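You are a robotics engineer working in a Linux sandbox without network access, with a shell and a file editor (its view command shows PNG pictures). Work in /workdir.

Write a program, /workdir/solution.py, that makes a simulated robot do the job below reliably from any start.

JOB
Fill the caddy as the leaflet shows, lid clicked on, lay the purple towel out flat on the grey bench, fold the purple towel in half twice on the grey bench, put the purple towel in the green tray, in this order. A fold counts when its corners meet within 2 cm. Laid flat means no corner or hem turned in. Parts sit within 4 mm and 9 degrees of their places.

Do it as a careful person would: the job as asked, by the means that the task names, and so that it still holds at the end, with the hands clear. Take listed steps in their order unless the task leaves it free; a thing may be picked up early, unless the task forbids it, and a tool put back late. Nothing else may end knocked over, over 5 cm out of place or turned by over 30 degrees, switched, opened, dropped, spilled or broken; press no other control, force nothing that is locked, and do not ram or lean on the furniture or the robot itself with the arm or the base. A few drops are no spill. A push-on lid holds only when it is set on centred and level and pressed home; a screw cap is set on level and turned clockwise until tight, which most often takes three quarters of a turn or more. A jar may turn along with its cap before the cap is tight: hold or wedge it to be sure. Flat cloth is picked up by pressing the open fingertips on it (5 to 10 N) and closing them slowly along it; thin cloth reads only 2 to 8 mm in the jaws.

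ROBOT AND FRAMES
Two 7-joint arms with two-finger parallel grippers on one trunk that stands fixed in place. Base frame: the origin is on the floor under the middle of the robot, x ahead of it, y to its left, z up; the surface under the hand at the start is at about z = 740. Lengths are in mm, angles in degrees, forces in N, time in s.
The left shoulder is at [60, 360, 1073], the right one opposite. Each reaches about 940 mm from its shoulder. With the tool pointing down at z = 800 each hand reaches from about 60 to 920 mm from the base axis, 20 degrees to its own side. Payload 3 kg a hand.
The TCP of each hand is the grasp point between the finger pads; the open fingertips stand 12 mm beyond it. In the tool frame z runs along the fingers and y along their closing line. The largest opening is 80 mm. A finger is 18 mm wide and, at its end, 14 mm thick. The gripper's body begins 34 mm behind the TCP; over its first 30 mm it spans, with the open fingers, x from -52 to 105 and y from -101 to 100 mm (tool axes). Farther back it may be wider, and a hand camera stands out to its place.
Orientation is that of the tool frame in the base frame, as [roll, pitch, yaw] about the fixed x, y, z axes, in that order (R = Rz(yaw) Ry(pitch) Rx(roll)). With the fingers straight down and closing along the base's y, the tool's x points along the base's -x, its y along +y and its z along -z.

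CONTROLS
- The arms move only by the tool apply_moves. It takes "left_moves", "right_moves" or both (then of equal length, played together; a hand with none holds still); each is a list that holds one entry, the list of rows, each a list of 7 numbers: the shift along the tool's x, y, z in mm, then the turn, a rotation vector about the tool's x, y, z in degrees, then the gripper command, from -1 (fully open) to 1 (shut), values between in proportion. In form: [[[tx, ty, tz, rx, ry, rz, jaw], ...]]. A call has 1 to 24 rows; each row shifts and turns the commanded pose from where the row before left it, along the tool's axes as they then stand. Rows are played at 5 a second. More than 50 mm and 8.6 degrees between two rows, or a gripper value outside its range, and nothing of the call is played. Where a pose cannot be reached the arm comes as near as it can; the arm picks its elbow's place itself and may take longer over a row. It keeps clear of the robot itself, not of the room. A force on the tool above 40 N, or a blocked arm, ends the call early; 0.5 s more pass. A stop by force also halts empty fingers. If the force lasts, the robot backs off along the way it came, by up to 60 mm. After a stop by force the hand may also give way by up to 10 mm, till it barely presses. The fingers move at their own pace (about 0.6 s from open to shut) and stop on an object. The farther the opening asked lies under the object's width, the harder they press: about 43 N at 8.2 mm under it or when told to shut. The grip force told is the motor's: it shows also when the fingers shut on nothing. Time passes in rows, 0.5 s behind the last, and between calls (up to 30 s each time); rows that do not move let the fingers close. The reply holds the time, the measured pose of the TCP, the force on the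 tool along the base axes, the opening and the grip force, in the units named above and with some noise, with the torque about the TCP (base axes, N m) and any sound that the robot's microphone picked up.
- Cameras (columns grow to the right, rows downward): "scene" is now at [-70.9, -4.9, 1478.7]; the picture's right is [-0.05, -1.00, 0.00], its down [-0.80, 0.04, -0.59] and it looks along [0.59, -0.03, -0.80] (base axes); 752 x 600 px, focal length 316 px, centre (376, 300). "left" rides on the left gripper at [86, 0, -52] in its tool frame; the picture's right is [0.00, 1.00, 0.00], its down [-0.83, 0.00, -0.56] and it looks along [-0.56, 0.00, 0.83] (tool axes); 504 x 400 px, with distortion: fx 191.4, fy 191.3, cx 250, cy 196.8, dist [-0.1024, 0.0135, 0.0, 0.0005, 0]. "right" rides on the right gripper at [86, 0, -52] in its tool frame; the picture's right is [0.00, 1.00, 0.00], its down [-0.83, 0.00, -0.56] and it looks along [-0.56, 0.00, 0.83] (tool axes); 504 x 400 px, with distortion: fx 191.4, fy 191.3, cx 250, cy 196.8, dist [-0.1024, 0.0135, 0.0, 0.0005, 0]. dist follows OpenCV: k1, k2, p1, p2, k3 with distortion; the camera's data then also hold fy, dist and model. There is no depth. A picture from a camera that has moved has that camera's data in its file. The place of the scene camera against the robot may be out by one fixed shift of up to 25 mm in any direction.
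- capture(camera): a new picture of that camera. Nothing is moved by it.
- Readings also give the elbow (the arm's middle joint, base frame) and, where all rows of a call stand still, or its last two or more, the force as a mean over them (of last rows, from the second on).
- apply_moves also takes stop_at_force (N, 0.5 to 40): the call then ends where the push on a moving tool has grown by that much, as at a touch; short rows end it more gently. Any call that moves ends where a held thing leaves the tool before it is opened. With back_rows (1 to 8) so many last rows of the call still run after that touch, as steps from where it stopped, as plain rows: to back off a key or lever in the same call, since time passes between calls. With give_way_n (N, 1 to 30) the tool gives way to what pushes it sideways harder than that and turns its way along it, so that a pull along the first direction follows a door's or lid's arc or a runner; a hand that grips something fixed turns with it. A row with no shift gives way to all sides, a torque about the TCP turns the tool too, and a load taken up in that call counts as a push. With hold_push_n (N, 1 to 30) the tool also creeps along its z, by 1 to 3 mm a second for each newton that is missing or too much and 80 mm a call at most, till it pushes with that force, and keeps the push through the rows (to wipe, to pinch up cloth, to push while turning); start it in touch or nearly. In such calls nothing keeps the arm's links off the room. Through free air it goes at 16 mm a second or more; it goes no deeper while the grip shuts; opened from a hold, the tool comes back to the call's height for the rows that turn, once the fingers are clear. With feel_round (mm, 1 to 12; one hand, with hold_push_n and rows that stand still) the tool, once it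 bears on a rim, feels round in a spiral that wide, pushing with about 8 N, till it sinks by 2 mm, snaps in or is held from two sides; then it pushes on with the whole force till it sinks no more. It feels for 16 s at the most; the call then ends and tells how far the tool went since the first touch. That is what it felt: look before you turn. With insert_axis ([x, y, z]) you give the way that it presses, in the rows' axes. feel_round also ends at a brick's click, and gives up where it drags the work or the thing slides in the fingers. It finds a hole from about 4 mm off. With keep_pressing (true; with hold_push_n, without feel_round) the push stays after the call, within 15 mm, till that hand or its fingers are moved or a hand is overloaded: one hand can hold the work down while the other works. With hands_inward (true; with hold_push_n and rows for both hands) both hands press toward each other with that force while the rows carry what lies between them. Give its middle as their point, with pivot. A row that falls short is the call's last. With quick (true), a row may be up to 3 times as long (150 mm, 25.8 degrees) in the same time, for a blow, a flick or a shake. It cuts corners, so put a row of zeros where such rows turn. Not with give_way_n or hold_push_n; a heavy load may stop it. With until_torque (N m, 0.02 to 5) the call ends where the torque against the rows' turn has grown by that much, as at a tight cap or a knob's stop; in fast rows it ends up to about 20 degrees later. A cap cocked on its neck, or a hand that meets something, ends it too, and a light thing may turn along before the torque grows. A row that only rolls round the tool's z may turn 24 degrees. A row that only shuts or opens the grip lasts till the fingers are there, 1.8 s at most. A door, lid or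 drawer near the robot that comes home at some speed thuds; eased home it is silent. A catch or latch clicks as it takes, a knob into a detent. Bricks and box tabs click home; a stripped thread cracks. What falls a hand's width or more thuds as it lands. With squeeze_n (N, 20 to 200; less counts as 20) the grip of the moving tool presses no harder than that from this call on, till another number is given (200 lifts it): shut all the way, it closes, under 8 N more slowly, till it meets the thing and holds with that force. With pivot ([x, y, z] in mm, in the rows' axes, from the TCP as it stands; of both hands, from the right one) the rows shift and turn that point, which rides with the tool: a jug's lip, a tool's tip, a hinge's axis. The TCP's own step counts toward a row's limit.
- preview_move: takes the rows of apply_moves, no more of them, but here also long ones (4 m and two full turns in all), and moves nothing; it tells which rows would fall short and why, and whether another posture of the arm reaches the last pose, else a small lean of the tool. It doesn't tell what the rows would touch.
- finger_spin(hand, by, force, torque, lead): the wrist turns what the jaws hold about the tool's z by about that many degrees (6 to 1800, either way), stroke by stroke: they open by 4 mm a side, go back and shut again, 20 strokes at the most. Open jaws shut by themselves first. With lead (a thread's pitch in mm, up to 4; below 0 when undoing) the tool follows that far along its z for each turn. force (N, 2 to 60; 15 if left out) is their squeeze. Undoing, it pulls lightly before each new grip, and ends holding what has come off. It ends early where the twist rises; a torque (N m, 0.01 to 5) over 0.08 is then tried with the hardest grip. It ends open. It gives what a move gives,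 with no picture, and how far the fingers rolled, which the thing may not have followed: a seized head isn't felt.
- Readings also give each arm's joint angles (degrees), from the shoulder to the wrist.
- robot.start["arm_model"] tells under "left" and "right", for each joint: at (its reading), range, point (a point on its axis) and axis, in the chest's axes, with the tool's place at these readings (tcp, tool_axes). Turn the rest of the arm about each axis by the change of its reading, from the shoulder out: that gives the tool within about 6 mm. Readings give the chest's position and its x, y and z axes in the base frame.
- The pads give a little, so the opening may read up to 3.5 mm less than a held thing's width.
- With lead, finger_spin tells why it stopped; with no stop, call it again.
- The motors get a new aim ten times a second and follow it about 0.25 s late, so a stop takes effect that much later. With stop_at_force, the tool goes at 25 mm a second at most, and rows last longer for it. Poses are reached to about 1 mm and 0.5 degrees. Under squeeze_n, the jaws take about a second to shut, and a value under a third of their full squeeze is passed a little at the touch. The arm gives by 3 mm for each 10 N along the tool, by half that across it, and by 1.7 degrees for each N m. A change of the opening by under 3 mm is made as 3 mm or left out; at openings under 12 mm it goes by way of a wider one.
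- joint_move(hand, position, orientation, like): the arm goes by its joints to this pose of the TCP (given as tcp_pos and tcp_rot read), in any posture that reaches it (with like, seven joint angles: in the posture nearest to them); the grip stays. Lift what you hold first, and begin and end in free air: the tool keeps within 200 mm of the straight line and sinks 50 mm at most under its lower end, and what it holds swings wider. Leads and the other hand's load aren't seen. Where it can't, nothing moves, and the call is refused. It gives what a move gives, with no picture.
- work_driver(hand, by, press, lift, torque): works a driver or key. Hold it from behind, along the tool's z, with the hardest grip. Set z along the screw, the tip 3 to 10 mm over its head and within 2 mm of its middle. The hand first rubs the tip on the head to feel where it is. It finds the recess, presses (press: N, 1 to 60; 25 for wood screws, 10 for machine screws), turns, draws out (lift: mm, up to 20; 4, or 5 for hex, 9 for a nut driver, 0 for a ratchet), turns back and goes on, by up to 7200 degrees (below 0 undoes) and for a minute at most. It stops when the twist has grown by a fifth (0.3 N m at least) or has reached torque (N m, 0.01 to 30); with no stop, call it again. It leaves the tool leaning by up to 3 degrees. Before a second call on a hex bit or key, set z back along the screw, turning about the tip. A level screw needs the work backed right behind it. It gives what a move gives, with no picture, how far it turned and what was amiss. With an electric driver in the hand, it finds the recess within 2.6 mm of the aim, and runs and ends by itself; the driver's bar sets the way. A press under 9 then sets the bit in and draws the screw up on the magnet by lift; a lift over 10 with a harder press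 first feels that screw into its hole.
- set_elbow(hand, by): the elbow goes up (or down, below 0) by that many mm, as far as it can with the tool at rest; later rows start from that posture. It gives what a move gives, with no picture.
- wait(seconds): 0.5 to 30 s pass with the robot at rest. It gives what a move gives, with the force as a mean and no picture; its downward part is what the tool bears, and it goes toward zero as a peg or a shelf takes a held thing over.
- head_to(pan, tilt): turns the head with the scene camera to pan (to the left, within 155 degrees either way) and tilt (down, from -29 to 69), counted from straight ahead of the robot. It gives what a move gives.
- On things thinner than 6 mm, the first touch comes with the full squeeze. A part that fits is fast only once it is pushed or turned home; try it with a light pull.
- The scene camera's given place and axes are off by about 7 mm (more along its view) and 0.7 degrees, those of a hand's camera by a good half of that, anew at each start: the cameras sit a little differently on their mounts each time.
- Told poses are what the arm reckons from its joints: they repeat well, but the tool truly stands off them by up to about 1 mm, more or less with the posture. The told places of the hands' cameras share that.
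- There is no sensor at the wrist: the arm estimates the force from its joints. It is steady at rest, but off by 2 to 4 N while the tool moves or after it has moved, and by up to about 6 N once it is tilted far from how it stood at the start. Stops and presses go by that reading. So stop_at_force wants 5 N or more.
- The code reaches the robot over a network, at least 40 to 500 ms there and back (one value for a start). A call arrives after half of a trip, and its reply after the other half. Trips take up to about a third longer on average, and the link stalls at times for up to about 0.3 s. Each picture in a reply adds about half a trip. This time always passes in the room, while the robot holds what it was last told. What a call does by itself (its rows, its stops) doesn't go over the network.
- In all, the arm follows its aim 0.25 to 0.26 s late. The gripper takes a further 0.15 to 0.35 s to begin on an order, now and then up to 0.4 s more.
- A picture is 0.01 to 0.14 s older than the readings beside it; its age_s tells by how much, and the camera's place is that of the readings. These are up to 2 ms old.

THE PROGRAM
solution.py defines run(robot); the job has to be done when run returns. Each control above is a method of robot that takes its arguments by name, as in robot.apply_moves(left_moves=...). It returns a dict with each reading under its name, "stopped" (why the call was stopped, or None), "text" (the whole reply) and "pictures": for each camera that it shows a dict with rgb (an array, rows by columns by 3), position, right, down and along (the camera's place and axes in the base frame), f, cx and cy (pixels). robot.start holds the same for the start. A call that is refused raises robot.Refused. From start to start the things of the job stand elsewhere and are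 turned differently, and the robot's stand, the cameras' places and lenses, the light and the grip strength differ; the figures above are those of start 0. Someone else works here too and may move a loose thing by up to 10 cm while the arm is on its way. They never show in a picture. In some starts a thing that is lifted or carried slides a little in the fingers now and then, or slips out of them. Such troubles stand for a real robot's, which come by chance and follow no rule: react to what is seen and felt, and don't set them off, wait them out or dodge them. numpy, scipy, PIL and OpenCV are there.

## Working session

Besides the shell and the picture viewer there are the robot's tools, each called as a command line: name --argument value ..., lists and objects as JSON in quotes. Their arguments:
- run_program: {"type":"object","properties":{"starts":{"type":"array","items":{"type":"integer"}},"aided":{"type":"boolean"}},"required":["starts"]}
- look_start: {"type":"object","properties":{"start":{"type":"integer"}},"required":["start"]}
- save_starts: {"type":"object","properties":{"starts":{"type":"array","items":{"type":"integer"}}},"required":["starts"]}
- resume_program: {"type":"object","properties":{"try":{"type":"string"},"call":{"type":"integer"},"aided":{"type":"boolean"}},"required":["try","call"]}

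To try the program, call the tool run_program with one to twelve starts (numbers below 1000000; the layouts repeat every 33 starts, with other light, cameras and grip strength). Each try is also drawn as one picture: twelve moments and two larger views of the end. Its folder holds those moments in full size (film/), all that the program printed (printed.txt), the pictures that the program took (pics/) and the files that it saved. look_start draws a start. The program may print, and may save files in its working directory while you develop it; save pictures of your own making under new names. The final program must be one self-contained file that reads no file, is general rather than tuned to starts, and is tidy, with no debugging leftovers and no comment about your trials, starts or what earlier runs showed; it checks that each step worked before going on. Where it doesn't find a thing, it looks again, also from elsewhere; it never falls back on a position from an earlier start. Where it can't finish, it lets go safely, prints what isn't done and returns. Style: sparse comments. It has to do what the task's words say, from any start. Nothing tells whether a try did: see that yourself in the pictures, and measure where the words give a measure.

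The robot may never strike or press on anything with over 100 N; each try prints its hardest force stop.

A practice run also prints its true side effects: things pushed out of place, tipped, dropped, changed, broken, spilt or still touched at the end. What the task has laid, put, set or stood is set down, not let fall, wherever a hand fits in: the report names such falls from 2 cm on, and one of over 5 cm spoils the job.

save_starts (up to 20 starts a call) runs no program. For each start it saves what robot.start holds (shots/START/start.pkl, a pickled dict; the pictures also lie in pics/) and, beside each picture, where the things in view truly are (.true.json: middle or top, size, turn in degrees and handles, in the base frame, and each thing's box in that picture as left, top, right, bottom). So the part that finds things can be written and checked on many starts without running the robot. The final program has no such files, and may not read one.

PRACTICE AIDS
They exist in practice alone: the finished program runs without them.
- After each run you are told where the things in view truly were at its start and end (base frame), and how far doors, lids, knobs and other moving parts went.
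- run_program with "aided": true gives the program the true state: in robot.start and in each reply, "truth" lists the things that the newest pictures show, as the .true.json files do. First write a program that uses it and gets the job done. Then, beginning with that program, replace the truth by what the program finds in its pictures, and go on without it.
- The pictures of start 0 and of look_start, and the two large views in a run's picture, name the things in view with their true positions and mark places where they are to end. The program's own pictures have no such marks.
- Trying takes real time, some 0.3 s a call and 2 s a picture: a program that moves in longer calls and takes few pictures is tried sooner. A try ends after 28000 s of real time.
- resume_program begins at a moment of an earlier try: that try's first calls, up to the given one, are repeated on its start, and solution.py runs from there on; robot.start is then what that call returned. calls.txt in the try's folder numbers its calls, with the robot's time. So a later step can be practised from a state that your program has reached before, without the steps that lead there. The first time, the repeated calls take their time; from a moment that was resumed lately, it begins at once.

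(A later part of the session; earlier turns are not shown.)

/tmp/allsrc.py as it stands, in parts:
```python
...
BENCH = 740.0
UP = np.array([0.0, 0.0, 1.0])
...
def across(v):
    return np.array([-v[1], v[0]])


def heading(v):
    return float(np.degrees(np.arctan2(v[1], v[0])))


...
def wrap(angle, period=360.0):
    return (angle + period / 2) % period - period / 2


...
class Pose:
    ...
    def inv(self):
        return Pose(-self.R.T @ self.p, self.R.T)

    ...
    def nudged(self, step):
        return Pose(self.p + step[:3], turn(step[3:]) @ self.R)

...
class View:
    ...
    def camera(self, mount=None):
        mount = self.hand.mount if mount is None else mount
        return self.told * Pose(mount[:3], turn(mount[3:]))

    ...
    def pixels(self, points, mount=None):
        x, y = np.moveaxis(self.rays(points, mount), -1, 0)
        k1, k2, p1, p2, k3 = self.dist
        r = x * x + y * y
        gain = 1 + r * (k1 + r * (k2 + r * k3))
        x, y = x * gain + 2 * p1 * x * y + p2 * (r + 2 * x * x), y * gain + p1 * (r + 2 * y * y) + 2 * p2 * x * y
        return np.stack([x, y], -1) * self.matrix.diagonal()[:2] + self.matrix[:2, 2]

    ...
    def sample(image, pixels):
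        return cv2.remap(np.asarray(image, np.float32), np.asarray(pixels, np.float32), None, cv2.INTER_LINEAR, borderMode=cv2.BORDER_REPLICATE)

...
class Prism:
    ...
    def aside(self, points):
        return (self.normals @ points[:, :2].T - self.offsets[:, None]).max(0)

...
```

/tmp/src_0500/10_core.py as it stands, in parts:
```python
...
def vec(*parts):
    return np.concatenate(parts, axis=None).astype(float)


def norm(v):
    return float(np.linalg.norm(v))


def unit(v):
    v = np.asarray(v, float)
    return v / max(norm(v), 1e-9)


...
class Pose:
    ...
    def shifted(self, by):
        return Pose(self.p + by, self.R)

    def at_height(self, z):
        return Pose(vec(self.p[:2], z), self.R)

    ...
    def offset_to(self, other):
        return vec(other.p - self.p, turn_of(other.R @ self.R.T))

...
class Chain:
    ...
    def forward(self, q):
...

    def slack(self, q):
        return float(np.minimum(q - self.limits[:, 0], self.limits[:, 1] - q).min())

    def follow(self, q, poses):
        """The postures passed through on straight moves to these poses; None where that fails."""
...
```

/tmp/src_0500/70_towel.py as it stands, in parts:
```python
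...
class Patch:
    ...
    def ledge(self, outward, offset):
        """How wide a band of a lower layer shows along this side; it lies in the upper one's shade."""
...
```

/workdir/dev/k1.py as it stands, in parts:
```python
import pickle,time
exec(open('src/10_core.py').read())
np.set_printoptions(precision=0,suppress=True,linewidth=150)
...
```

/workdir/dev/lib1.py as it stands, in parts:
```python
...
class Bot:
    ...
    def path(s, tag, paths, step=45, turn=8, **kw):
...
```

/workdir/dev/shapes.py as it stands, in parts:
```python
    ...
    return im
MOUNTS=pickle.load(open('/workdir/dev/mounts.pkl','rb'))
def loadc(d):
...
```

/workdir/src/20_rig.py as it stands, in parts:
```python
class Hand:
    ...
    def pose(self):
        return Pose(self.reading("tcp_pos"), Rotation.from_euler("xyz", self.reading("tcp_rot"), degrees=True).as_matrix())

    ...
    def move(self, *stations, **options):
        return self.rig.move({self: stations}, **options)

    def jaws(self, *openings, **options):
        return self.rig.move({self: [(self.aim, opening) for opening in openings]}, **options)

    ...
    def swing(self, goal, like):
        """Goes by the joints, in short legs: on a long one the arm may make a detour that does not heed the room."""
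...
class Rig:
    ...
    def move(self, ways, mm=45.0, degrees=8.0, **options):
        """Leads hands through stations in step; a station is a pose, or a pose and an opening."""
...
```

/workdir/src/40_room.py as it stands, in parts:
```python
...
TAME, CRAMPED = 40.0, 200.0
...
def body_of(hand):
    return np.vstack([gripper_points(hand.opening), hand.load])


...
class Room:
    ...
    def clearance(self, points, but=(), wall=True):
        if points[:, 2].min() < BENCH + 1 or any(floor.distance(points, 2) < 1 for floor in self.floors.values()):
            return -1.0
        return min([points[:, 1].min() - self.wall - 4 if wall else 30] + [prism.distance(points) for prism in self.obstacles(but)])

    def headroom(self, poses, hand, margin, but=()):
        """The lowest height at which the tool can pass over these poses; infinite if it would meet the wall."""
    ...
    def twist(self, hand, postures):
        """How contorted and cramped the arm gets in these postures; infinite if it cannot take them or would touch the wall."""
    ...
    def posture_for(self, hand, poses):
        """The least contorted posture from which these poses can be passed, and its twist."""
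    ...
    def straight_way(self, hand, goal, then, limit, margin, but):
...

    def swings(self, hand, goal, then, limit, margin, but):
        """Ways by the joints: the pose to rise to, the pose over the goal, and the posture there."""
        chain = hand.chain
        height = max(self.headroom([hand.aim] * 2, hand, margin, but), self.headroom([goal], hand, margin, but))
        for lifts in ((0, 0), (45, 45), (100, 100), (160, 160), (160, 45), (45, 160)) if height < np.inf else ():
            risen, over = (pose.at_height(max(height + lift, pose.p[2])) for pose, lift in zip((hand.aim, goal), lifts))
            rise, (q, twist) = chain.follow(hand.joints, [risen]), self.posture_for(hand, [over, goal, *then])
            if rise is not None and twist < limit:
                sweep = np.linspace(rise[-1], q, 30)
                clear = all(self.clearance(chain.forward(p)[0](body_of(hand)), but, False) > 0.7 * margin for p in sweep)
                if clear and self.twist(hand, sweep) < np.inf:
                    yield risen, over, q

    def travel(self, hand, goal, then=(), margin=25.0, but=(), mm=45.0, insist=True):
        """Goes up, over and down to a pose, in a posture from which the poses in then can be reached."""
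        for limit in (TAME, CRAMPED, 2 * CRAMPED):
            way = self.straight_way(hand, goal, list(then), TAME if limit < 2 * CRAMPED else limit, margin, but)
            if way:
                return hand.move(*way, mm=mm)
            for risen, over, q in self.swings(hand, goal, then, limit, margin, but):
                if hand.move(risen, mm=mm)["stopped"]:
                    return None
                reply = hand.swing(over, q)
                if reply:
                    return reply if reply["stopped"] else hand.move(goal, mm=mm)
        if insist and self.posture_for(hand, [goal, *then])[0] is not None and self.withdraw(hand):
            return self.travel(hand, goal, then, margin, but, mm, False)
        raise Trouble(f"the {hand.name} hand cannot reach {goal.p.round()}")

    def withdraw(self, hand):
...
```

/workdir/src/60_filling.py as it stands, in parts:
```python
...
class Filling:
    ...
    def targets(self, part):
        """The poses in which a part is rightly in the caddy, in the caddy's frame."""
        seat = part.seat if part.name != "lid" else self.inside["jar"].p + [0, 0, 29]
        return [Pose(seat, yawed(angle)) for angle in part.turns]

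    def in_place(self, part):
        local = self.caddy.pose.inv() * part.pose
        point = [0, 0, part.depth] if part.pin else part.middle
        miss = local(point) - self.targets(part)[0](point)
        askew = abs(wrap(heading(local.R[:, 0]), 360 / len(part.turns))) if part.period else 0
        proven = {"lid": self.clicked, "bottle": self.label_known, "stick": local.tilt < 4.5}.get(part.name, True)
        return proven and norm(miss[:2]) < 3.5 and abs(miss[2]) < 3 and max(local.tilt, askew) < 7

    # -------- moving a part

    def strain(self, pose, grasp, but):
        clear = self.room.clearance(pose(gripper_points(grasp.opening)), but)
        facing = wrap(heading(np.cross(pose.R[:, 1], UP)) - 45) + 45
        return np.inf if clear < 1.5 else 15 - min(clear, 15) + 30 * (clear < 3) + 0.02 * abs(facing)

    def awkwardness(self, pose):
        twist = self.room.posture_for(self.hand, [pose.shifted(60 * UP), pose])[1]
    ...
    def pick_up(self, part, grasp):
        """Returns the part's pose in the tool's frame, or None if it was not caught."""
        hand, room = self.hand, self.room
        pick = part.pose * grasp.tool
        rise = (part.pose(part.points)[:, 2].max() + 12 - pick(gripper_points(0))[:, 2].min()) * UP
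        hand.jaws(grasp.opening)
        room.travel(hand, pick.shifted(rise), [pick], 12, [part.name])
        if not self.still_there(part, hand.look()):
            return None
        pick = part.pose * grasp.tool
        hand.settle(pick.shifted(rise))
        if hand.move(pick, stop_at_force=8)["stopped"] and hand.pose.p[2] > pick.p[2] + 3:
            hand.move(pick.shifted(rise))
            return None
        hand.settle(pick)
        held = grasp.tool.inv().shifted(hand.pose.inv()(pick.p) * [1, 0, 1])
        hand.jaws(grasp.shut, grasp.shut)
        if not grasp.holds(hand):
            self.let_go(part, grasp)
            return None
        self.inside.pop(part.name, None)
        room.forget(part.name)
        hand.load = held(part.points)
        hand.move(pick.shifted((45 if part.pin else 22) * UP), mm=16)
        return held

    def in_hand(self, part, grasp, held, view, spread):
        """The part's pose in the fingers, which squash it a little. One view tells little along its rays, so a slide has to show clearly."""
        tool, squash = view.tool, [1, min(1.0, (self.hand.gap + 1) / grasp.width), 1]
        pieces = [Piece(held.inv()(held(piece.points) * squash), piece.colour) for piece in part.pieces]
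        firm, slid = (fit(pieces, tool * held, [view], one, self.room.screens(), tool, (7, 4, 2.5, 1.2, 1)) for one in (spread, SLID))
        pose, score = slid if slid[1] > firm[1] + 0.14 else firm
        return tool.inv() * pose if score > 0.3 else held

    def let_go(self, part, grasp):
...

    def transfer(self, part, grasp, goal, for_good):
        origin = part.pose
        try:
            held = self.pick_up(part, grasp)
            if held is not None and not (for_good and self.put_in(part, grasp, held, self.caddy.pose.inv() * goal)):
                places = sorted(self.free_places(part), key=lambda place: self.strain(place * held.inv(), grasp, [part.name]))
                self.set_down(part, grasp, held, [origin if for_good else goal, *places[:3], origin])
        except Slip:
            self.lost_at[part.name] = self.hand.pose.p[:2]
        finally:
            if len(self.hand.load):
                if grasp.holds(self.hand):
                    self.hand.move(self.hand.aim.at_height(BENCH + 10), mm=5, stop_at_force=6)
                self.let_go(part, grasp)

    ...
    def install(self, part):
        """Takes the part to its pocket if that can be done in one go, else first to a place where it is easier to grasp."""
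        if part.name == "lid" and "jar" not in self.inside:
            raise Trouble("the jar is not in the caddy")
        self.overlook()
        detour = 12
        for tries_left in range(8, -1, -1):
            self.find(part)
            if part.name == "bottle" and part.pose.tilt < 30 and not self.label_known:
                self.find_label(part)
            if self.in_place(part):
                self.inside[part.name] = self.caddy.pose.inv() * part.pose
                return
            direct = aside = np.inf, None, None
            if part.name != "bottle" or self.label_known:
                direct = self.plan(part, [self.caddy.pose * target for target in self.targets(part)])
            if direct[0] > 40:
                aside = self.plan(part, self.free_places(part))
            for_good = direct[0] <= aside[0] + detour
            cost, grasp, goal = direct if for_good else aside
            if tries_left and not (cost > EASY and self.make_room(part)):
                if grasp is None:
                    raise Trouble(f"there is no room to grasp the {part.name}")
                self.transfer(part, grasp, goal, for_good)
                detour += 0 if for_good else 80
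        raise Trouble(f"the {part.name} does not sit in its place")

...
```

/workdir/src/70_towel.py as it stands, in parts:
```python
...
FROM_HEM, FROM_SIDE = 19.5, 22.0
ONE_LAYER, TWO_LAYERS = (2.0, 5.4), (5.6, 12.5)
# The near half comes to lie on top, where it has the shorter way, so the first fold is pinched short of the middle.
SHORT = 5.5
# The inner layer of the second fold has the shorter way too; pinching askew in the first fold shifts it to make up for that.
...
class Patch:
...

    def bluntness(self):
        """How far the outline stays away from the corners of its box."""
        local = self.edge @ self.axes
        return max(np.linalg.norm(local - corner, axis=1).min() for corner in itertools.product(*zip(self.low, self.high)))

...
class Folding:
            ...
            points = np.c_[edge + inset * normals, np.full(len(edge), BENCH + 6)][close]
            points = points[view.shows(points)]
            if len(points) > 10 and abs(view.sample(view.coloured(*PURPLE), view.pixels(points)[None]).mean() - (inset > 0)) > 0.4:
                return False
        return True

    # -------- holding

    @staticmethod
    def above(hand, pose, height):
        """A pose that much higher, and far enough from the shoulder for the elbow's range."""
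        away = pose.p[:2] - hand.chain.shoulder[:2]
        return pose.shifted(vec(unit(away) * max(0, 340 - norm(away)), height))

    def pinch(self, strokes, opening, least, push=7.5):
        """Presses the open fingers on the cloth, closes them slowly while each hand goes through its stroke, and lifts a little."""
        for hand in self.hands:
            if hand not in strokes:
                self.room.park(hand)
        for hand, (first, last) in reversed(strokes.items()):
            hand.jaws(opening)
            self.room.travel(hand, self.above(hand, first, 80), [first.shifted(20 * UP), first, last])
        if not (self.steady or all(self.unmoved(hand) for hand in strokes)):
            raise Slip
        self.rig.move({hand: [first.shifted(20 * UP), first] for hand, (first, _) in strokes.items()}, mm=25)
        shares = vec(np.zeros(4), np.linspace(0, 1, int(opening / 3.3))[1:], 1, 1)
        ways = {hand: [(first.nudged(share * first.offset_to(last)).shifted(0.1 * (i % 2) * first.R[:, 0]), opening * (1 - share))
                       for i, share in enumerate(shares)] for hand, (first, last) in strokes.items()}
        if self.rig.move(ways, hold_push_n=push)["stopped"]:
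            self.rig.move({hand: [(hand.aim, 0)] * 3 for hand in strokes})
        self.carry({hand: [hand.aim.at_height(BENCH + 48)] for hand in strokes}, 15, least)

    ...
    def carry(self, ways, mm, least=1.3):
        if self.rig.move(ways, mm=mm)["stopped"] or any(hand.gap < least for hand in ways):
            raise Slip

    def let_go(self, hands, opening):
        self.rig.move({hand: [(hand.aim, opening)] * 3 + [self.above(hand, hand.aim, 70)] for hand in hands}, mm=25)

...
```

```bash
cd /workdir; cat mk.sh dev/aid.py dev/vars.py dev/hooks.py dev/th.py dev/f2.py dev/sim.py; cat sum.py
```

```text
#!/bin/bash
cd /workdir; fs=""; for f in "$@"; do fs="$fs dev/$f.py"; done; cat src/*.py dev/aid.py $fs dev/guard.py > solution.py; python3 dev/names.py solution.py && echo built; ls runs | tail -1


# ---- dev aids
import time, pickle
T0 = time.time()
LOG = []
TAG = ['']
_call = Rig.call
SKIP = ('t:', 'left_', 'right_', 'chest', 'head pan', 'taken', 'hardest', 'stops so')
def _traced(self, control, **kw):
    try:
        r = _call(self, control, **kw)
    except Exception as e:
        print('   REFUSED', control, e, flush=True); raise
    self.n = getattr(self, 'n', 0) + 1
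    if control == 'capture':
        LOG.append((TAG[0], kw['camera'], dict(r), {k: v for k, v in self.state.items() if k not in ('pictures', 'arm_model')}))
        return r
    if not VERBOSE[0]: return r
    hs = [h for h in ('left', 'right') if h + '_moves' in kw or kw.get('hand') == h]
    opts = {k: v for k, v in kw.items() if not k.endswith('_moves') and k not in ('hand', 'position', 'orientation', 'like')}
    s = self.state
    print('#%d' % self.n, TAG[0], control[:5], opts or '', 't=%.1f' % s['t'], 'STOP' if r.get('stopped') else '',
          *['| %s p%s f%s gap %.1f gf %.0f q%s e%d' % (h[0], s[h + '_tcp_pos'], [round(x) for x in s[h + '_wrist_force']], s[h + '_finger_gap'], s[h + '_grasp_force'], [round(x) for x in s[h + '_joint angles']], s[h + '_elbow'][1]) for h in hs], 'real %.0f' % (time.time() - T0), flush=True)
    for l in r['text'].split('\n'):
        if l.strip() and not l.startswith(SKIP) and 'joints allow' not in l: print('   !', l.split('; the commanded')[0][:400], flush=True)
    return r
VERBOSE = [True]
Rig.call = _traced
def tag(t): TAG[0] = t
def truth(r, name):
    for t in r.get('truth', []):
        if t['name'] == name and ('centre' in t or 'box' in t): return t
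def save_log(name='log.pkl'): pickle.dump(LOG, open(name, 'wb'))
_init = Rig.__init__
def _resume_init(self, robot):
    if 'left_tcp_pos' not in robot.start or 'arm_model' not in robot.start:
        st = dict(robot.wait(seconds=0.5)); st['arm_model'] = pickle.loads(bytes.fromhex(ARM_MODEL)); robot.start = st
    _init(self, robot)
Rig.__init__ = _resume_init
ARM_MODEL = '80027d71002858040000006c65667471017d7102285802000000617471035d71042847403cb5c28f5c28f647403e1eb851eb851f473fe6b851eb851eb847405560000000000047bfd33333333333334740501147ae147ae147403d70a3d70a3d7165580500000072616e676571055d7106285d71072847c064800000000000474064800000000000655d71082847c058c00000000000474058c00000000000655d71092847c064800000000000474064800000000000655d710a28474018000000000000474065c00000000000655d710b2847c064800000000000474064800000000000655d710c2847c040800000000000474066600000000000655d710d2847c06a20000000000047405dc0000000000065655805000000706f696e74710e5d710f285d71102847404e000000000000474076800000000000470000000000000000655d71112847404e000000000000474076800000000000470000000000000000655d711228474068e33333333333474071bccccccccccd47407114cccccccccd655d71132847407053333333333347406f13333333333347406cfccccccccccd655d7114284740828e666666666647404e8ccccccccccd47406189999999999a655d7115284740828e666666666647404e8ccccccccccd47406189999999999a655d711628474084f4cccccccccd47403199999999999a474040c00000000000656558040000006178697371175d7118285d71192847000000000000000047000000000000000047bff0000000000000655d711a28473fdebedfa43fe5c9473fec10624dd2f1aa470000000000000000655d711b2847bfdc2a9930be0ded473fcedc5d6388659547bfebae147ae147ae655d711c28473fdf58e219652bd4473febe5c91d14e3bd47bf79652bd3c36113655d711d2847bfe91d14e3bcd35b473fdc6a7ef9db22d1473fdbac710cb295ea655d711e28473fdf79a6b50b0f28473febdcc63f14120647bf56f0068db8bac7655d711f2847bf4d7dbf487fcb92473f6205bc01a36e2f473ff000000000000065655806000000736c6964657371205d7121288989898989898965580300000074637071225d712328474084f5999999999a4740314ccccccccccd47c050a00000000000655809000000746f6f6c5f6178657371245d7125285d71262847bff0000000000000473f33a92a3055326147bf4d7dbf487fcb92655d712728473f33a92a30553261473ff000000000000047bf6205bc01a36e2f655d712828473f4d7dbf487fcb9247bf6205bc01a36e2f47bff00000000000006565755805000000726967687471297d712a2868035d712b2847bfe6b851eb851eb847c03635c28f5c28f6473fc0a3d70a3d70a44740618fae147ae148473faeb851eb851eb847404e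deb851eb851f47bfe33333333333336568055d712c285d712d2847c064800000000000474064800000000000655d712e2847c058c00000000000474058c00000000000655d712f2847c064800000000000474064800000000000655d713028474018000000000000474065c00000000000655d71312847c064800000000000474064800000000000655d71322847c040800000000000474066600000000000655d71332847c06a20000000000047405dc000000000006565680e5d7134285d71352847404e00000000000047c076800000000000470000000000000000655d71362847404e00000000000047c076800000000000470000000000000000655d71372847c04dc0000000000047c076680000000000474072480000000000655d713828474030e6666666666647c07674cccccccccd4740743b3333333333655d713928474078a1999999999a47c076b3333333333347406ad00000000000655d713a28474078a1999999999a47c076b3333333333347406ad00000000000655d713b2847407e21999999999a47c076c3333333333347405ad9999999999a656568175d713c285d713d28470000000000000000470000000000000000473ff0000000000000655d713e28473f8999999999999a473fefff2e48e8a71e470000000000000000655d713f2847bfd832ca57a786c2473f73404ea4a8c155473feda027525460aa655d714028473f85182a9930be0e473fefff2e48e8a71e47bf4d7dbf487fcb92655d714128473fec2de00d1b717647bf8374bc6a7ef9db47bfde52bd3c361134655d714228473f85e9e1b089a027473fefff2e48e8a71e470000000000000000655d71432847bf33a92a3055326147000000000000000047bff0000000000000656568205d714428898989898989896568225d71452847407e21999999999a47c076c3333333333347401d99999999999a6568245d7146285d71472847bff0000000000000473f33a92a30553261473f33a92a30553261655d714828473f33a92a30553261473ff0000000000000470000000000000000655d71492847bf33a92a3055326147000000000000000047bff0000000000000656575752e'
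import os, re, builtins
START = int(re.search(r'start(\d+)', os.getcwd()).group(1)) if re.search(r'start(\d+)', os.getcwd()) else 0
_out = open('out.txt', 'w')
def print(*a, flush=True): builtins.print(*a, file=_out, flush=True)
RUN = int(re.search(r'(\d+)_start', os.getcwd()).group(1)) if re.search(r'(\d+)_start', os.getcwd()) else 0
R0 = 87
VARS = [dict(), dict(push=14, o=60)]
NAMES = dict(jar='hand cream jar', lid='cream jar lid', block='sanding block', bottle='nail oil bottle', file='nail file', stick='cuticle stick', brush='dusting brush', pen='dotting pen')
np.set_printoptions(precision=1, suppress=True, linewidth=200)
def last_truth(name):
    for t in LOG[-1][2].get('truth', []):
        if t['name'] == name and 'centre' in t: return t
def ypr(R): return '%d/%d' % (heading(np.cross(R[:, 1], UP)), np.degrees(np.arctan2(R[2, 0], -R[2, 2])))
def hook(cls, name, after=None):
    f = getattr(cls, name)
    def g(self, *a, **k):
        old = TAG[0]; p = next((x for x in a if isinstance(x, Thing)), None)
        TAG[0] = ((p.name + ' ') if p else '') + name
        try:
            r = f(self, *a, **k)
            if after: after(self, r, *a)
            return r
        except Trouble as e:
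            print('>> TROUBLE', TAG[0], e); raise
        except Slip:
            if name == 'carry': print('>> NOTE slip', TAG[0], self.hand.pose.p, self.hand.gap)
            raise
        finally: TAG[0] = old
    setattr(cls, name, g)
def _close(self, r, part):
    t = last_truth(NAMES[part.name]); c = last_truth('wooden caddy'); s = ''
    if t and part.pose is not None:
        s = 'err %s tilt %.1f/%s' % (part.pose(part.middle) - t['centre'], part.pose.tilt, t['tilt'])
        if part.period: s += ' yaw %.1f' % wrap(heading(part.pose.R[:, 0]) - t['yaw'] - 90, 360 if part.name == 'bottle' and self.label_known else part.period)
        if c: s += ' true miss %s' % (np.array(t['centre']) - c['centre'] - part.seat - part.middle + [0, 0, 14])
    print('>> CLOSE', part.name, r, '%.2f' % SCORE[0], s)
SCORE = [0]
_measure = Filling.measure
def measure(self, part, views):
    r = _measure(self, part, views); SCORE[0] = r[1]
    if 'still' in TAG[0]: print('   measure', len(views), '%.2f' % r[1], r[0](part.middle) - part.pose(part.middle), 'tilt %.1f' % r[0].tilt)
    return r
Filling.measure = measure
hook(Filling, 'close_look', _close)
hook(Filling, 'calibrate', lambda s, r: print('>> MOUNT', s.hand.mount, s.caddy.pose.p))
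hook(Filling, 'plan', lambda s, r, p, g: print('>> PLAN', p.name, '%.0f' % r[0], r[1] and (ypr((p.pose * r[1].tool).R), ypr((r[2] * r[1].tool).R), r[1].width, r[1].tool.p)))
FITS = []
_fit = fit
def fit(*a, **k):
    r = _fit(*a, **k); FITS.append(r[1]); return r
def _inhand(s, r, p, g, held, v, spread):
    print('>> INHAND', p.name, '%.2f/%.2f' % tuple(FITS[-2:]), 'foot', r.p - held.p, 'turn', turn_of(r.R @ held.R.T))
    if FITS[-1] > FITS[-2] + .14:
        t = last_truth(NAMES[p.name]); print('>> NOTE slid', p.name, '%.2f/%.2f' % tuple(FITS[-2:]), r(p.middle) - held(p.middle), t and v.tool.inv()(t['centre']) - held(p.middle))
hook(Filling, 'in_hand', _inhand)
hook(Filling, 'still_there', lambda s, r, *a: r or print('>> NOT THERE'))
hook(Filling, 'pick_up', lambda s, r, p, g: r is None and print('>> MISSED', p.name))
for n in ('survey', 'find', 'find_label', 'put_in', 'set_down', 'carry', 'overlook', 'press_lid', 'lean', 'let_go', 'install', 'find_caddy'): hook(Filling, n)
_track = Filling.track_caddy
def track(self, view, screens=()):
    old = self.caddy.pose; r = _track(self, view, screens); print('   caddy', r, old.offset_to(self.caddy.pose)); return r
Filling.track_caddy = track

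hook(Filling, 'disturbed', lambda s, r: r and print('>> NOTE disturbed', [p.name for p in r]))
hook(Filling, 'candidates', lambda s, r, p, v: print('>> NOTE candidates', p.name, [(q(p.middle).round().tolist(), round(q.tilt)) for q in r], last_truth(NAMES[p.name]) and (last_truth(NAMES[p.name])['centre'], last_truth(NAMES[p.name])['tilt'])))
_lower = Filling.lower_in
def lower_in(self, *a):
    n = self.hand.rig.n; r = _lower(self, *a)
    d = self.hand.pose.p - a[0].p; sw = unit(a[0].R[:2, 1]); ax = np.array([across(sw) * np.sign(across(sw) @ a[0].R[:2, 0]), sw])
    k = sum('stop_at' in l for l in open('out.txt').read().split('\n#%d ' % (n + 1))[-1].split('\n'))
    print('>> %s' % ('NOTE' if k > 1 or not r and 'lid' not in TAG[0] else 'LOW'), 'lower_in', TAG[0], r, 'tries', k, vec(ax @ d[:2], d[2]))
    return r
Filling.lower_in = lower_in
_review = Filling.review
def review(self, views, doubt=0.35):
    old = {n: p.pose for n, p in self.parts.items()}; _review(self, views, doubt)
    for n, p in self.parts.items():
        if doubt < 1 and p.pose is not old[n]: print('>> NOTE review', n, old[n] and old[n].p, p.pose.p, last_truth(NAMES[n]) and last_truth(NAMES[n])['centre'])
Filling.review = review
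_withdraw = Room.withdraw
Room.withdraw = lambda s, h: (print('>> NOTE withdraw', TAG[0]), _withdraw(s, h))[1]
class _L:
    def ledge(self, outward, offset):
        """How wide a band of a lower layer shows along this side; it lies in the upper one's shade."""
        start = self.centre + offset
        near = (np.abs((self.edge - start) @ across(outward)) < 25) & ((self.edge - start) @ outward > 0)
        if not near.any():
            return 0.0
        insets = np.arange(1, 36, 0.5)
        points = ndimage.uniform_filter1d(self.edge, 15, axis=0, mode="wrap")[near, None] - insets[:, None] * outward
        light = np.log(self.view.sample(self.view.rgb, self.view.pixels(np.dstack([points, np.full(points.shape[:2], self.z)]))).mean((0, 2)))
        rise = light[8:] - light[:-8]
        return float(insets[rise.argmax() + 4]) if rise.max() > 0.06 and rise.argmax() > 0 else 0.0

Patch.ledge = _L.ledge
import copy
def tt(r=None):
    t = truth(r or LOG[-1][2], 'purple towel')
    return (np.array(t['own_corners']), t['lies_open'], t['top_z']) if t else (None, 0, 0)
def thook(name, after=None):
    f = getattr(Folding, name)
    def g(self, *a, **k):
        old = TAG[0]; TAG[0] = (old + ' ' + name).strip()
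        try:
            r = f(self, *a, **k)
            if after: after(self, r, *a)
            return r
        except (Slip, Trouble) as e:
            print('>> FAIL', TAG[0], repr(e), [h.gap for h in self.hands]); raise
        finally: TAG[0] = old
    setattr(Folding, name, g)
def ii(a): return str(np.round(a).astype(int).tolist()).replace(' ', '')
def _see(self, r, *a):
    c, lo, top = tt(); s = '%s y%.0f b%.0f a%.2f' % (ii(r.size), r.yaw, r.bluntness(), area(r.edge) / LENGTH / WIDTH)
    if c is not None:
        d = (c[:, :2] - c[1, :2]) @ r.axes
        if lo < 0.35: s += ' | PACK B%s C%s D%s z%s spread %.0f' % (ii(d[2]), ii(d[3]), ii(d[0]), ii(c[[1, 2, 3, 0], 2] - 740), max(norm(p - q) for p in d for q in d))
        elif r.size[0] < 200: s += ' sq%.1f true%.1f' % (copy.copy(r).squared().yaw, wrap(heading(c[0, :2] - c[1, :2]) - 90, 180)) + ' | STRIP right %s left %s z%s' % (ii(d[2]), ii(d[3] - d[0]), ii(c[2:, 2] - 740)) + ' w%s ledges%s side%s' % (ii([norm(r.side(r.axes[:, 0], k * r.axes[:, 1]) - r.side(-r.axes[:, 0], k * r.axes[:, 1])) for k in (-95, 95)]), ii([r.ledge(-r.axes[:, 0], k * r.axes[:, 1]) for k in (-100, 100)]), ii([r.ledge(r.axes[:, 1], k * r.axes[:, 0]) for k in (-45, 0)]))
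        elif lo > 0.6: s += ' | FLAT %s near %.0f' % (ii(c - [self.near, self.middle, 740]), self.near)
    print('>> SEE #%d' % self.rig.n, s, lo, top - 740)
thook('see_towel', _see)
def _tray(s, r):
    t = truth(LOG[-1][2], 'green tray'); print('TRAY', r.size, t and (r.centre - t['centre'][:2], round(wrap(r.yaw - t['yaw'], 90), 1)))
thook('see_tray', _tray)
thook('unmoved', lambda s, r, h: r or print('>> MOVED'))
thook('pinch', lambda s, r, g, *a: print('GAPS', TAG[0], [h.gap for h in g]))
for n in ('spread', 'shake_out', 'fold_across', 'fold_along', 'draw_in', 'recover', 'open_fold'): thook(n)
_c2 = Rig.call
WALL = [None]
def _live(self, control, **kw):
    r = _c2(self, control, **kw)
    if control != 'capture' and TAG[0]:
        c = tt(r)[0]
        if c is not None: print('     live', ii(c), tt(r)[2])
        if WALL[0]:
            m = self.right.chain.outermost(self.right.joints) - WALL[0].wall
            if m < 12: print('>> WALL #%d' % self.n, round(m))
    return r
Rig.call = _live

_carry = Folding.carry
def carry(self, ways, mm, least=1.3):
    if 'caddy' in self.room.floors:
        for h, w in ways.items():
            m = min(self.room.clearance(p(gripper_points(10)), ['behind']) for p in w)
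            if m < 12: print('>> CLEAR', TAG[0], h.name, round(m))
    try: return _carry(self, ways, mm, least)
    finally:
        e = max(norm(h.pose.offset_to(h.aim)[:3]) for h in ways)
        if e > 5: print('>> SHORT', TAG[0], round(e))
Folding.carry = carry
_frun = Filling.run
def frun(self):
    try: _frun(self)
    finally:
        self.room.look_from(self.hand, [eye_at(self.caddy.pose([-40, 0, 240]), down(0, 20))])
        c = last_truth('wooden caddy'); C = Pose([*c['centre'][:2], 748], yawed(c['yaw'] + 90)); s = []
        for p in self.parts.values():
            t = last_truth(NAMES[p.name])
            s.append('%s %s' % (p.name, t and '%s t%.0f%s' % (ii(C.inv()(t['centre']) - p.seat - p.middle), t['tilt'], ' y%.0f' % wrap(t['yaw'] - c['yaw'], 360 / len(p.turns)) if p.period else '')))
        print('>> END t=%.0f' % self.hand.rig.state['t'], '; '.join(s))
        WALL[0] = self.room
Filling.run = frun
_ledge = Patch.ledge
def ledge(self, *a):
    r = _ledge(self, *a); print('LEDGE', r); return r
Patch.ledge = ledge
"""sim.py layouts: planner-only dry run with true poses"""
from shapes import *
import p1,time,sys
from p1 import ypr
class Robot:
    class Refused(Exception): pass
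    def __init__(self,s):
        self.start=pickle.load(open('/workdir/shots/%d/start.pkl'%s,'rb')); self.st=dict(self.start); self.n=self.nj=0; self.rng=np.random.default_rng(s); self.width=0; self.bad=0
        self.ch={h:Chain(self.start['arm_model'][h],np.array(self.start['chest position'])) for h in ('left','right')}
        self.P={h:pose_of(self.st,h) for h in self.ch}
    def put(self,h,p,q=None):
        self.P[h]=p; q,e=self.ch[h].converge(self.st[h+'_joint angles'] if q is None else q,p,rounds=4)
        self.bad+=e>3 or self.ch[h].slack(q)<-1
        self.st[h+'_tcp_pos']=p.p.tolist(); self.st[h+'_tcp_rot']=Rotation.from_matrix(p.R).as_euler('xyz',degrees=True).tolist(); self.st[h+'_joint angles']=q.tolist()
    def apply_moves(self,**k):
        for h in self.ch:
            for r in k.get(h+'_moves',[[]])[0]:
                self.put(h,self.P[h]*Pose(r[:3],turn(r[3:6])))
                o=40*(1-r[6]); self.st[h+'_finger_gap']=max(o,self.width-1); self.st[h+'_grasp_force']=20*(o<self.width-1)
            if h+'_moves' in k and norm(np.sum(k[h+'_moves'][0],0)[:3])>60:
                q=np.array(self.st[h+'_joint angles']); d=self.rng.normal(0,3); q2=self.ch[h].converge(q+[d,0,-d,0,0,0,0],self.P[h],rounds=4)[0]
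                if self.ch[h].slack(q2)>0: self.st[h+'_joint angles']=q2.tolist()
        if 'hold_push_n' in k: self.P['right']=self.P['right']*Pose([0,0,.3*k['hold_push_n']])
        self.n+=1; return dict(self.st,stopped=None,text='snap')
    def joint_move(self,hand,position,orientation,like):
        self.nj+=1; self.put(hand,Pose(position,Rotation.from_euler('xyz',orientation,degrees=True).as_matrix()),like); return dict(self.st,stopped=None,text='')
def go(s):
    F=p1.setup(s); R=Robot(s); F.hand.rig.robot=R; out=[]; t0=time.time()
    Hand.look=lambda self:types.SimpleNamespace(tool=self.pose)
    F.survey=lambda:0; F.review=lambda *a:0; F.track_caddy=lambda *a:True; F.measure=lambda p,v:(p.pose,.8); F.in_hand=lambda p,g,h,v,s:h; F.disturbed=lambda:[]
    def lab(p): F.label_known=True
    F.find_label=lab; pk,pl,ins=F.pick_up,F.plan,F.install
    def pick(p,g):
        R.width=g.width; pick=p.pose*g.tool
        if F.c>22: out.append('%s c%d %s%s'%(p.name,F.c,ypr(pick.R),' w%d'%g.width if p.name=='block' else ''))
        return pk(p,g)
    def plan(p,goals):
        r=pl(p,goals); F.c=min(r[0],999) if goals[0].p[0]>510 else min(F.c,r[0]+20); return r
    mr=F.make_room
    F.make_room=lambda p:(out.append('ROOM for '+p.name),mr(p))[1]
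    def install(p):
        try: ins(p)
        except Trouble as e: out.append('[%s: %s]'%(p.name,str(e)[:44])); raise
    F.pick_up,F.plan,F.install=pick,plan,install; w=F.room.withdraw
    F.room.withdraw=lambda h:(out.append('WITHDRAW'),w(h))[1]
    try: F.room.park(F.hand.rig.left); F.run(); F.room.park(F.hand)
    except Trouble as e: out.append('FAILED '+str(e))
    return '%d j%d%s %s %.0fs'%(s,R.nj,' BAD%d'%R.bad if R.bad else '',' | '.join(out),time.time()-t0)
if __name__=='__main__':
    from multiprocessing import Pool
    for l in Pool(2).imap(go,[int(a) for a in sys.argv[1:]] or [s for s in range(33) if s!=15]): print(l,flush=True)
import sys,glob,re,collections
for p in sys.argv[1].split(','):
  for d in sorted(glob.glob('/workdir/runs/%s*'%p)):
    L=open(d+'/out.txt').read().split('\n'); print('==',d.split('/')[-1], next((l[7:] for l in L if l.startswith('>> VAR') and 'None' not in l),''))
    n=collections.Counter(l.split()[2] for l in L if l.startswith('>> CLOSE'))
    odd={k:v for k,v in n.items() if v!=2}
    if odd: print('  looks',odd)
    last=''; wall=[]
    for l in L:
        if l.startswith('#'): last=l.split('{')[0].split(' t=')[0]
        if l.startswith('>> WALL'): wall.append(int(l.split()[-1]))
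        elif l.startswith('>> CLOSE'):
            if ' False ' in l: print('  ',last.split()[0],l[3:150])
        elif l.startswith('>> SEE'):
            if '|' in l or len(sys.argv)>2: print('  ',re.sub(r'FLAT.*near \d+','FLAT',l[7:]))
        elif re.match(r'>> (END|TROUBLE|NOT THERE|MISSED|FAIL|MOVED|CLEAR|SHORT|CRASH|NOTE)|Not done',l): print('  ',last.split()[0],l[:330].replace('>> ',''))
        elif l.startswith('   !') and not re.search('snap|click|Held push|held push|pushes with',l) and (len(sys.argv)>2 or not re.search('put_in|set_down|press_lid',last) or 'thud' in l or 'left the' in l): print('  ',last,l[3:150])
        elif 'REFUSED' in l: print('  ',last,l[:120])
    print('   gaps',[l.split('pinch ')[-1] for l in L if l.startswith('GAPS')], 'wall %d'%min(wall) if wall and min(wall)<6 else '')
```

```bash
cd /workdir; mkdir -p bak; cp -r src bak/src_1030
cat > dev/sub.py <<'EOF'
def sub(path, old, new, n=1):
    s = open(path).read()
    assert s.count(old) == n, (path, s.count(old), old[:70])
    open(path, 'w').write(s.replace(old, new))
def between(path, a, b, new):
    s = open(path).read()
    i = s.index(a); j = s.index(b, i) if b else len(s)
    open(path, 'w').write(s[:i] + new + s[j:])
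EOF
cat > /tmp/p1.py <<'EOF'
import sys; sys.path.insert(0,'/workdir/dev')
from sub import *
sub('src/10_core.py','''    def slack(self, q):''','''    def roomy(self, pose, reach=340):
        """The pose, moved out from the shoulder as far as the elbow's range needs."""
        away = pose.p[:2] - self.shoulder[:2]
        return pose.shifted(vec(unit(away) * max(0, reach - norm(away)), 0))

    def slack(self, q):''')
sub('src/20_rig.py','''    def jaws(self,''','''    def lead(self, poses, mm):
        """Moves through those of the poses that differ from the one before."""
        poses = [after for before, after in zip([self.aim, *poses], poses) if norm(before.offset_to(after)) > 0.05]
        return self.move(*poses, mm=mm) if poses else {"stopped": None}

    def jaws(self,''')
between('src/40_room.py','    def swings(','        if insist and','''    def swings(self, hand, goal, then, limit, margin, but):
        """Ways by the joints: the poses that lead out to free air, those that lead back to the goal, and the posture for these."""
        chain = hand.chain
        for reach in (340, 0):
            ends = [[pose, chain.roomy(pose, reach)] for pose in (hand.aim, goal)]
            height = max(self.headroom(poses, hand, margin, but) for poses in ends)
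            for lifts in ((0, 0), (45, 45), (100, 100), (160, 160), (160, 45), (45, 160)) if height < np.inf else ():
                out, back = ([pose.at_height(max(height + lift, pose.p[2])) for pose in poses] for poses, lift in zip(ends, lifts))
                back = [*back[::-1], goal]
                rise, (q, twist) = chain.follow(hand.joints, out), self.posture_for(hand, [*back, *then])
                if rise is not None and twist < limit:
                    sweep = np.linspace(rise[-1], q, 30)
                    clear = all(self.clearance(chain.forward(p)[0](body_of(hand)), but, False) > 0.7 * margin for p in sweep)
                    if clear and self.twist(hand, [*rise, *sweep]) < np.inf:
                        yield out, back, q

    def travel(self, hand, goal, then=(), margin=25.0, but=(), mm=45.0, insist=True):
        """Goes up, over and down to a pose, in a posture from which the poses in then can be reached."""
        for limit in (TAME, CRAMPED, 2 * CRAMPED):
            way = self.straight_way(hand, goal, list(then), TAME if limit < 2 * CRAMPED else limit, margin, but)
            if way:
                return hand.move(*way, mm=mm)
            for out, back, q in self.swings(hand, goal, then, limit, margin, but):
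                if hand.lead(out, mm)["stopped"]:
                    return None
                reply = hand.swing(back[0], q)
                if reply:
                    return reply if reply["stopped"] else hand.lead(back[1:], mm)
''')
EOF
python3 /tmp/p1.py && cat dev/shapes.py | head -20; cd dev; time python3 sim.py
```

```text
from off import *
def pocket(x,y,*h): return Piece((ring(h[0],0) if len(h)==1 else cuboid(*h,0))+[x,y,0])
CADDY=[Piece(cuboid(50,105,-28,0),'wood'),pocket(-20,72,22),pocket(-20,12,13.5,13.5),pocket(-20,-60,13,36),pocket(28,78,3,10.5),pocket(28,30,4),pocket(28,-16,5.5),pocket(28,-72,13)]
SH=dict(jar=[Piece(lathe((0,20),(26,20)),'cream'),Piece(lathe((26,17.5),(35,17.5)),'cream')],
 lid=[Piece(lathe((0,21),(12,21)),'leaf'),Piece(ring(16,12),'white')],
 block=[Piece(cuboid(12,35,0,24),'mint')],
 bottle=[Piece(cuboid(12.5,12.5,0,36),'amber'),Piece(lathe((42,7.5),(66,7.5)),'white')],
 stick=[Piece(lathe((0,2.5),(110,2.5)),'wood')],
 file=[Piece(cuboid(2,9,0,110),'red')],
 brush=[Piece(lathe((0,11),(42,11)),'maroon'),Piece(lathe((42,12),(64,17),(76,14.5)),'pink')],
 pen=[Piece(lathe((0,4),(92,4)),'blue')])
NAMES = dict(jar='hand cream jar', lid='cream jar lid', block='sanding block', bottle='nail oil bottle', file='nail file', stick='cuticle stick', brush='dusting brush', pen='dotting pen')
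H=dict(jar=35,lid=12,block=24,bottle=66,file=110,stick=110,brush=78,pen=111)
def tpose(v,n):
    t=v.truth.get(NAMES[n])
    return t and Pose(np.array(t['centre'])-UP*H[n]/2 if n=='block' else [*t['centre'][:2],t['foot_top_z'][0]],yawed(t['yaw']+90))
def calibrate(V):
    C=[v for v in V if v.tag=='cal']; c=C[0].truth['wooden caddy']['centre']
    scr=[(p,tpose(C[0],n)) for n in SH if tpose(C[0],n) for p in SH[n] if p.solid]
    P,s=fit(CADDY[:1],Pose([c[0],c[1],776]),C,[9,9,.3,.1,.1,3],scr,reaches=(6,4),calibrate=True)Traceback (most recent call last):
  File "/workdir/dev/sim.py", line 3, in <module>
    import p1,time,sys
  File "/tmp/p1.py", line 3, in <module>
    sub('src/10_core.py','''    def slack(self, q):''','''    def roomy(self, pose, reach=340):
    ~~~^^^^^^^^^^^^^^^^^^^^^^^^^^^^^^^^^^^^^^^^^^^^^^^^^^^^^^^^^^^^^^^^^^^^^^^^^^^^^^^^^^^^^^^^
            """The pose, moved out from the shoulder as far as the elbow's range needs."""
            ^^^^^^^^^^^^^^^^^^^^^^^^^^^^^^^^^^^^^^^^^^^^^^^^^^^^^^^^^^^^^^^^^^^^^^^^^^^^^^
    ...<2 lines>...
    
    
        def slack(self, q):''')
        ^^^^^^^^^^^^^^^^^^^^^^^
  File "/workdir/dev/sub.py", line 2, in sub
    s = open(path).read()
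        ~~~~^^^^^^
FileNotFoundError: [Errno 2] No such file or directory: 'src/10_core.py'

real	0m1.025s
user	0m0.741s
sys	0m0.131s
```

```bash
cd /workdir; mv /tmp/p1.py /tmp/patch_a.py; ls dev/p1.py; head -5 dev/off.py; cd dev; nproc; time python3 sim.py
```

```text
dev/p1.py
"""offline helpers"""
import glob,pickle,types,sys
src=''.join(open(f).read() for f in sorted(glob.glob('/workdir/src/*.py')))
open('/tmp/allsrc.py','w').write(src); sys.path.insert(0,'/tmp')
from allsrc import *
2
0 j6  7s
1 j6 block c33 -22/0 w24 | WITHDRAW 13s
2 j8 block c37 -17/0 w24 9s
3 j12  12s
4 j7  10s
5 j7 ROOM for block | block c52 -91/-29 w70 12s
6 j3  9s
7 j3  9s
8 j7  9s
9 j7  9s
10 j4  9s
11 j2  6s
12 j0  10s
13 j14 BAD2 block c51 101/12 w70 | WITHDRAW | WITHDRAW | WITHDRAW 16s
14 j2  8s
16 j4  10s
17 j3  9s
18 j6 WITHDRAW 9s
19 j3 block c22 100/42 w24 7s
20 j1  7s
21 j5  8s
22 j14 ROOM for block | ROOM for block | pen c39 0/0 | block c33 -92/42 w24 12s
23 j0  7s
24 j4 block c68 100/42 w70 | block c22 -15/12 w24 11s
25 j7  9s
26 j6  10s
27 j11  9s
28 j6 block c40 -80/-29 w70 10s
29 j11 block c23 50/22 w70 10s
30 j4  8s
31 j15 ROOM for block | ROOM for block | ROOM for block | brush c22 -6/12 | ROOM for block | block c37 166/-29 w70 | WITHDRAW 17s
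32 j6 block c35 -42/32 w24 7s
real	2m37.725s
user	5m7.286s
sys	0m0.448s
```

```bash
cd /workdir; cat > dev/patch_b.py <<'EOF'
import sys; sys.path.insert(0,'/workdir/dev')
from sub import *
F='src/60_filling.py'
between(F,'    def in_place(','    # -------- moving a part','''    def in_place(self, part, within):
        local = self.caddy.pose.inv() * part.pose
        miss = local(part.middle) - self.targets(part)[0](part.middle)
        askew = abs(wrap(heading(local.R[:, 0]), 360 / len(part.turns))) if part.period else 0
        proven = {"lid": self.clicked, "bottle": self.label_known}.get(part.name, True)
        return proven and norm(miss[:2]) < within and abs(miss[2]) < 3 and max(local.tilt, askew) < 7

''')
sub(F,'''        pose, score = slid if slid[1] > firm[1] + 0.14 else firm
        return tool.inv() * pose if score > 0.3 else held
''','''        if slid[1] < max(0.3, firm[1] + 0.14):
            return tool.inv() * firm[0] if firm[1] > 0.3 else held
        mark = Pose(np.zeros(3) if part.pin else part.middle)
        slide = (held * mark).offset_to(tool.inv() * slid[0] * mark) * [1, 1, 1, 1, 0.3, 1]
        ray = unit(held(mark.p) - tool.inv()(view.camera().p))
        return (held * mark).nudged(slide - vec(0.75 * (slide[:3] @ ray) * ray, 0, 0, 0)) * mark.inv()
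''')
sub(F,'''    def transfer(self, part, grasp, goal, for_good):
        origin = part.pose
''','''    def transfer(self, part, grasp, goal, for_good):
        """Moves a part into the caddy or aside. Returns whether it was bound for the caddy but had to be put back."""
        origin = part.pose
''')
sub(F,'''*places[:3], origin])
        except Slip:''','''*places[:3], origin])
                return for_good
        except Slip:''')
sub(F,'''                self.let_go(part, grasp)

    def make_room''','''                self.let_go(part, grasp)
        return False

    def make_room''')
sub(F,'if self.in_place(part):','if self.in_place(part, 4.1 - 0.1 * tries_left):')
sub(F,'if direct[0] > 40:','if direct[0] > min(40, 28 + detour):')
sub(F,'''                self.transfer(part, grasp, goal, for_good)
                detour += 0 if for_good else 80
''','''                detour += 80 * (not for_good) - 30 * self.transfer(part, grasp, goal, for_good)
''')

T='src/70_towel.py'
sub(T,'SHORT = 5.5','SHORT = 4.5')
sub(T,'ONE_LAYER, TWO_LAYERS = (2.0, 5.4), (5.6, 12.5)','ONE_LAYER, TWO_LAYERS = (2.0, 5.5), (5.5, 12.5)')
sub(T,'''    def bluntness(self):''','''    def ledge(self, outward, offset):
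        """How wide a band of a lower layer shows along this side; it lies in the upper one's shade."""
        start = self.centre + offset
        near = (np.abs((self.edge - start) @ across(outward)) < 25) & ((self.edge - start) @ outward > 0)
        if not near.any():
            return 0.0
        insets = np.arange(1, 36, 0.5)
        points = ndimage.uniform_filter1d(self.edge, 15, axis=0, mode="wrap")[near, None] - insets[:, None] * outward
        light = np.log(self.view.sample(self.view.rgb, self.view.pixels(np.dstack([points, np.full(points.shape[:2], self.z)]))).mean((0, 2)))
        rise = light[8:] - light[:-8]
        return float(insets[rise.argmax() + 4]) if rise.max() > 0.06 and rise.argmax() > 0 else 0.0

    def bluntness(self):''')
between(T,'        """A pose that much higher','    def pinch(','''        return hand.chain.roomy(pose).shifted(height * UP)

''')
between(T,'        shares = vec(np.zeros(4)','    @staticmethod\n    def scoop','''        shares = vec(np.linspace(0, 1, int(opening / 3.3))[1:], 1, 1)
        for _ in range(3):
            ways = {hand: [(first.nudged(share * first.offset_to(last)).shifted(vec(0.1 * (i % 2) * first.R[:2, 0], min(0, hand.aim.p[2] - first.p[2]))),
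                            opening * (1 - share)) for i, share in enumerate(vec([shares[0] - 3.3 / opening] * 4, shares).clip(0))]
                    for hand, (first, last) in strokes.items()}
            if not self.rig.move(ways, hold_push_n=push)["stopped"]:
                break
            shares = shares[opening * (1 - shares) < max(hand.gap for hand in strokes)]
        self.carry({hand: [(hand.aim.at_height(BENCH + 48), 0)] for hand in strokes}, 15, least)

''')
EOF
grep -n "left the tool" -r runs/088*/out.txt | head; grep -B3 -A6 "left the tool" runs/088_start2*/out.txt | cut -c1-260 | head -60
```

```text
runs/088_start2/out.txt:862:   ! stopped in row 8 (right hand): the held thing left the tool
runs/088_start2/out.txt:1516:   ! stopped in row 9 (left hand): the held thing left the tool
#418 spread pinch apply  t=568.6  | l p[340.1, 118.1, 758.3] f[-1, 1, 1] gap 40.0 gf 0 q[41, 19, 0, 158, -3, 2, -57] e243 | r p[387.7, -82.4, 759.4] f[1, 0, 2] gap 39.7 gf 0 q[21, 24, 14, 146, -29, 12, -69] e-270 real 1115
     live [[460,60,743],[557,-28,746],[390,-109,743],[325,146,743]] 782.0
#419 spread pinch apply {'hold_push_n': 7.5} t=572.4 STOP | l p[340.4, 118.8, 756.9] f[0, 1, 2] gap 24.3 gf 0 q[41, 19, -1, 158, -3, 2, -57] e241 | r p[388.0, -81.5, 756.6] f[1, 0, 3] gap 23.8 gf 1 q[22, 25, 12, 146, -30, 10, -68] e-265 real 1129
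   ! stopped in row 8 (right hand): the held thing left the tool
     live [[460,60,743],[557,-28,746],[393,-104,745],[330,145,743]] 781.0
#420 spread pinch apply  t=578.4  | l p[340.9, 118.8, 756.6] f[0, 0, 3] gap 6.2 gf 6 q[41, 20, -1, 158, -3, 2, -56] e240 | r p[388.3, -81.5, 756.5] f[0, 0, 3] gap 5.8 gf 9 q[22, 25, 12, 146, -30, 10, -68] e-267 real 1154
     live [[460,60,743],[560,-28,746],[390,-102,751],[337,143,742]] 781.0
#421 spread pinch apply  t=579.7  | l p[340.2, 118.6, 786.8] f[0, 0, 1] gap 6.1 gf 5 q[40, 13, 0, 160, -3, 7, -57] e264 | r p[387.9, -81.9, 787.4] f[-1, 0, 0] gap 5.8 gf 9 q[17, 19, 18, 148, -26, 14, -72] e-284 real 1159
     live [[460,60,743],[560,-28,746],[389,-102,782],[338,142,769]] 787.0
GAPS spread pinch [6.1, 5.8]
--
#772 spread pinch apply  t=1388.4  | l p[276.5, 151.3, 760.2] f[-1, 2, 1] gap 40.2 gf 0 q[45, 15, -5, 169, -15, -5, -33] e250 | r p[274.1, -89.2, 759.8] f[0, -1, 3] gap 39.8 gf 0 q[43, 18, 2, 161, -25, 1, -18] e-238 real 3780
     live [[546,175,746],[547,-103,743],[307,-106,742],[309,169,742]] 755.0
#773 spread pinch apply {'hold_push_n': 7.5} t=1394.7 STOP | l p[277.5, 150.6, 759.2] f[-1, -1, 3] gap 20.6 gf 0 q[46, 16, -6, 169, -15, -6, -33] e248 | r p[275.0, -89.1, 759.1] f[0, 0, 4] gap 21.0 gf 0 q[45, 18, 0, 161, -25, 1, -18] e-235 real 3808
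   ! stopped in row 9 (left hand): the held thing left the tool
     live [[538,174,746],[539,-104,743],[297,-106,742],[303,167,741]] 762.0
#774 spread pinch apply  t=1396.9  | l p[277.1, 150.1, 759.5] f[-2, -2, 1] gap 4.5 gf 43 q[47, 16, -6, 169, -14, -6, -33] e246 | r p[274.4, -88.7, 759.8] f[2, 0, 4] gap 4.5 gf 44 q[45, 18, 0, 161, -25, 0, -18] e-236 real 3821
     live [[531,172,746],[530,-106,743],[289,-106,742],[303,165,742]] 767.0
#775 spread pinch apply  t=1398.2  | l p[277.6, 150.7, 786.9] f[0, -2, -1] gap 4.5 gf 43 q[41, 8, -1, 171, -15, 1, -33] e281 | r p[274.4, -89.7, 786.9] f[0, -2, 0] gap 4.5 gf 43 q[36, 11, 10, 164, -20, 6, -22] e-266 real 3827
     live [[524,172,746],[523,-106,743],[291,-111,744],[295,167,744]] 795.0
GAPS spread pinch [4.5, 4.5]
```

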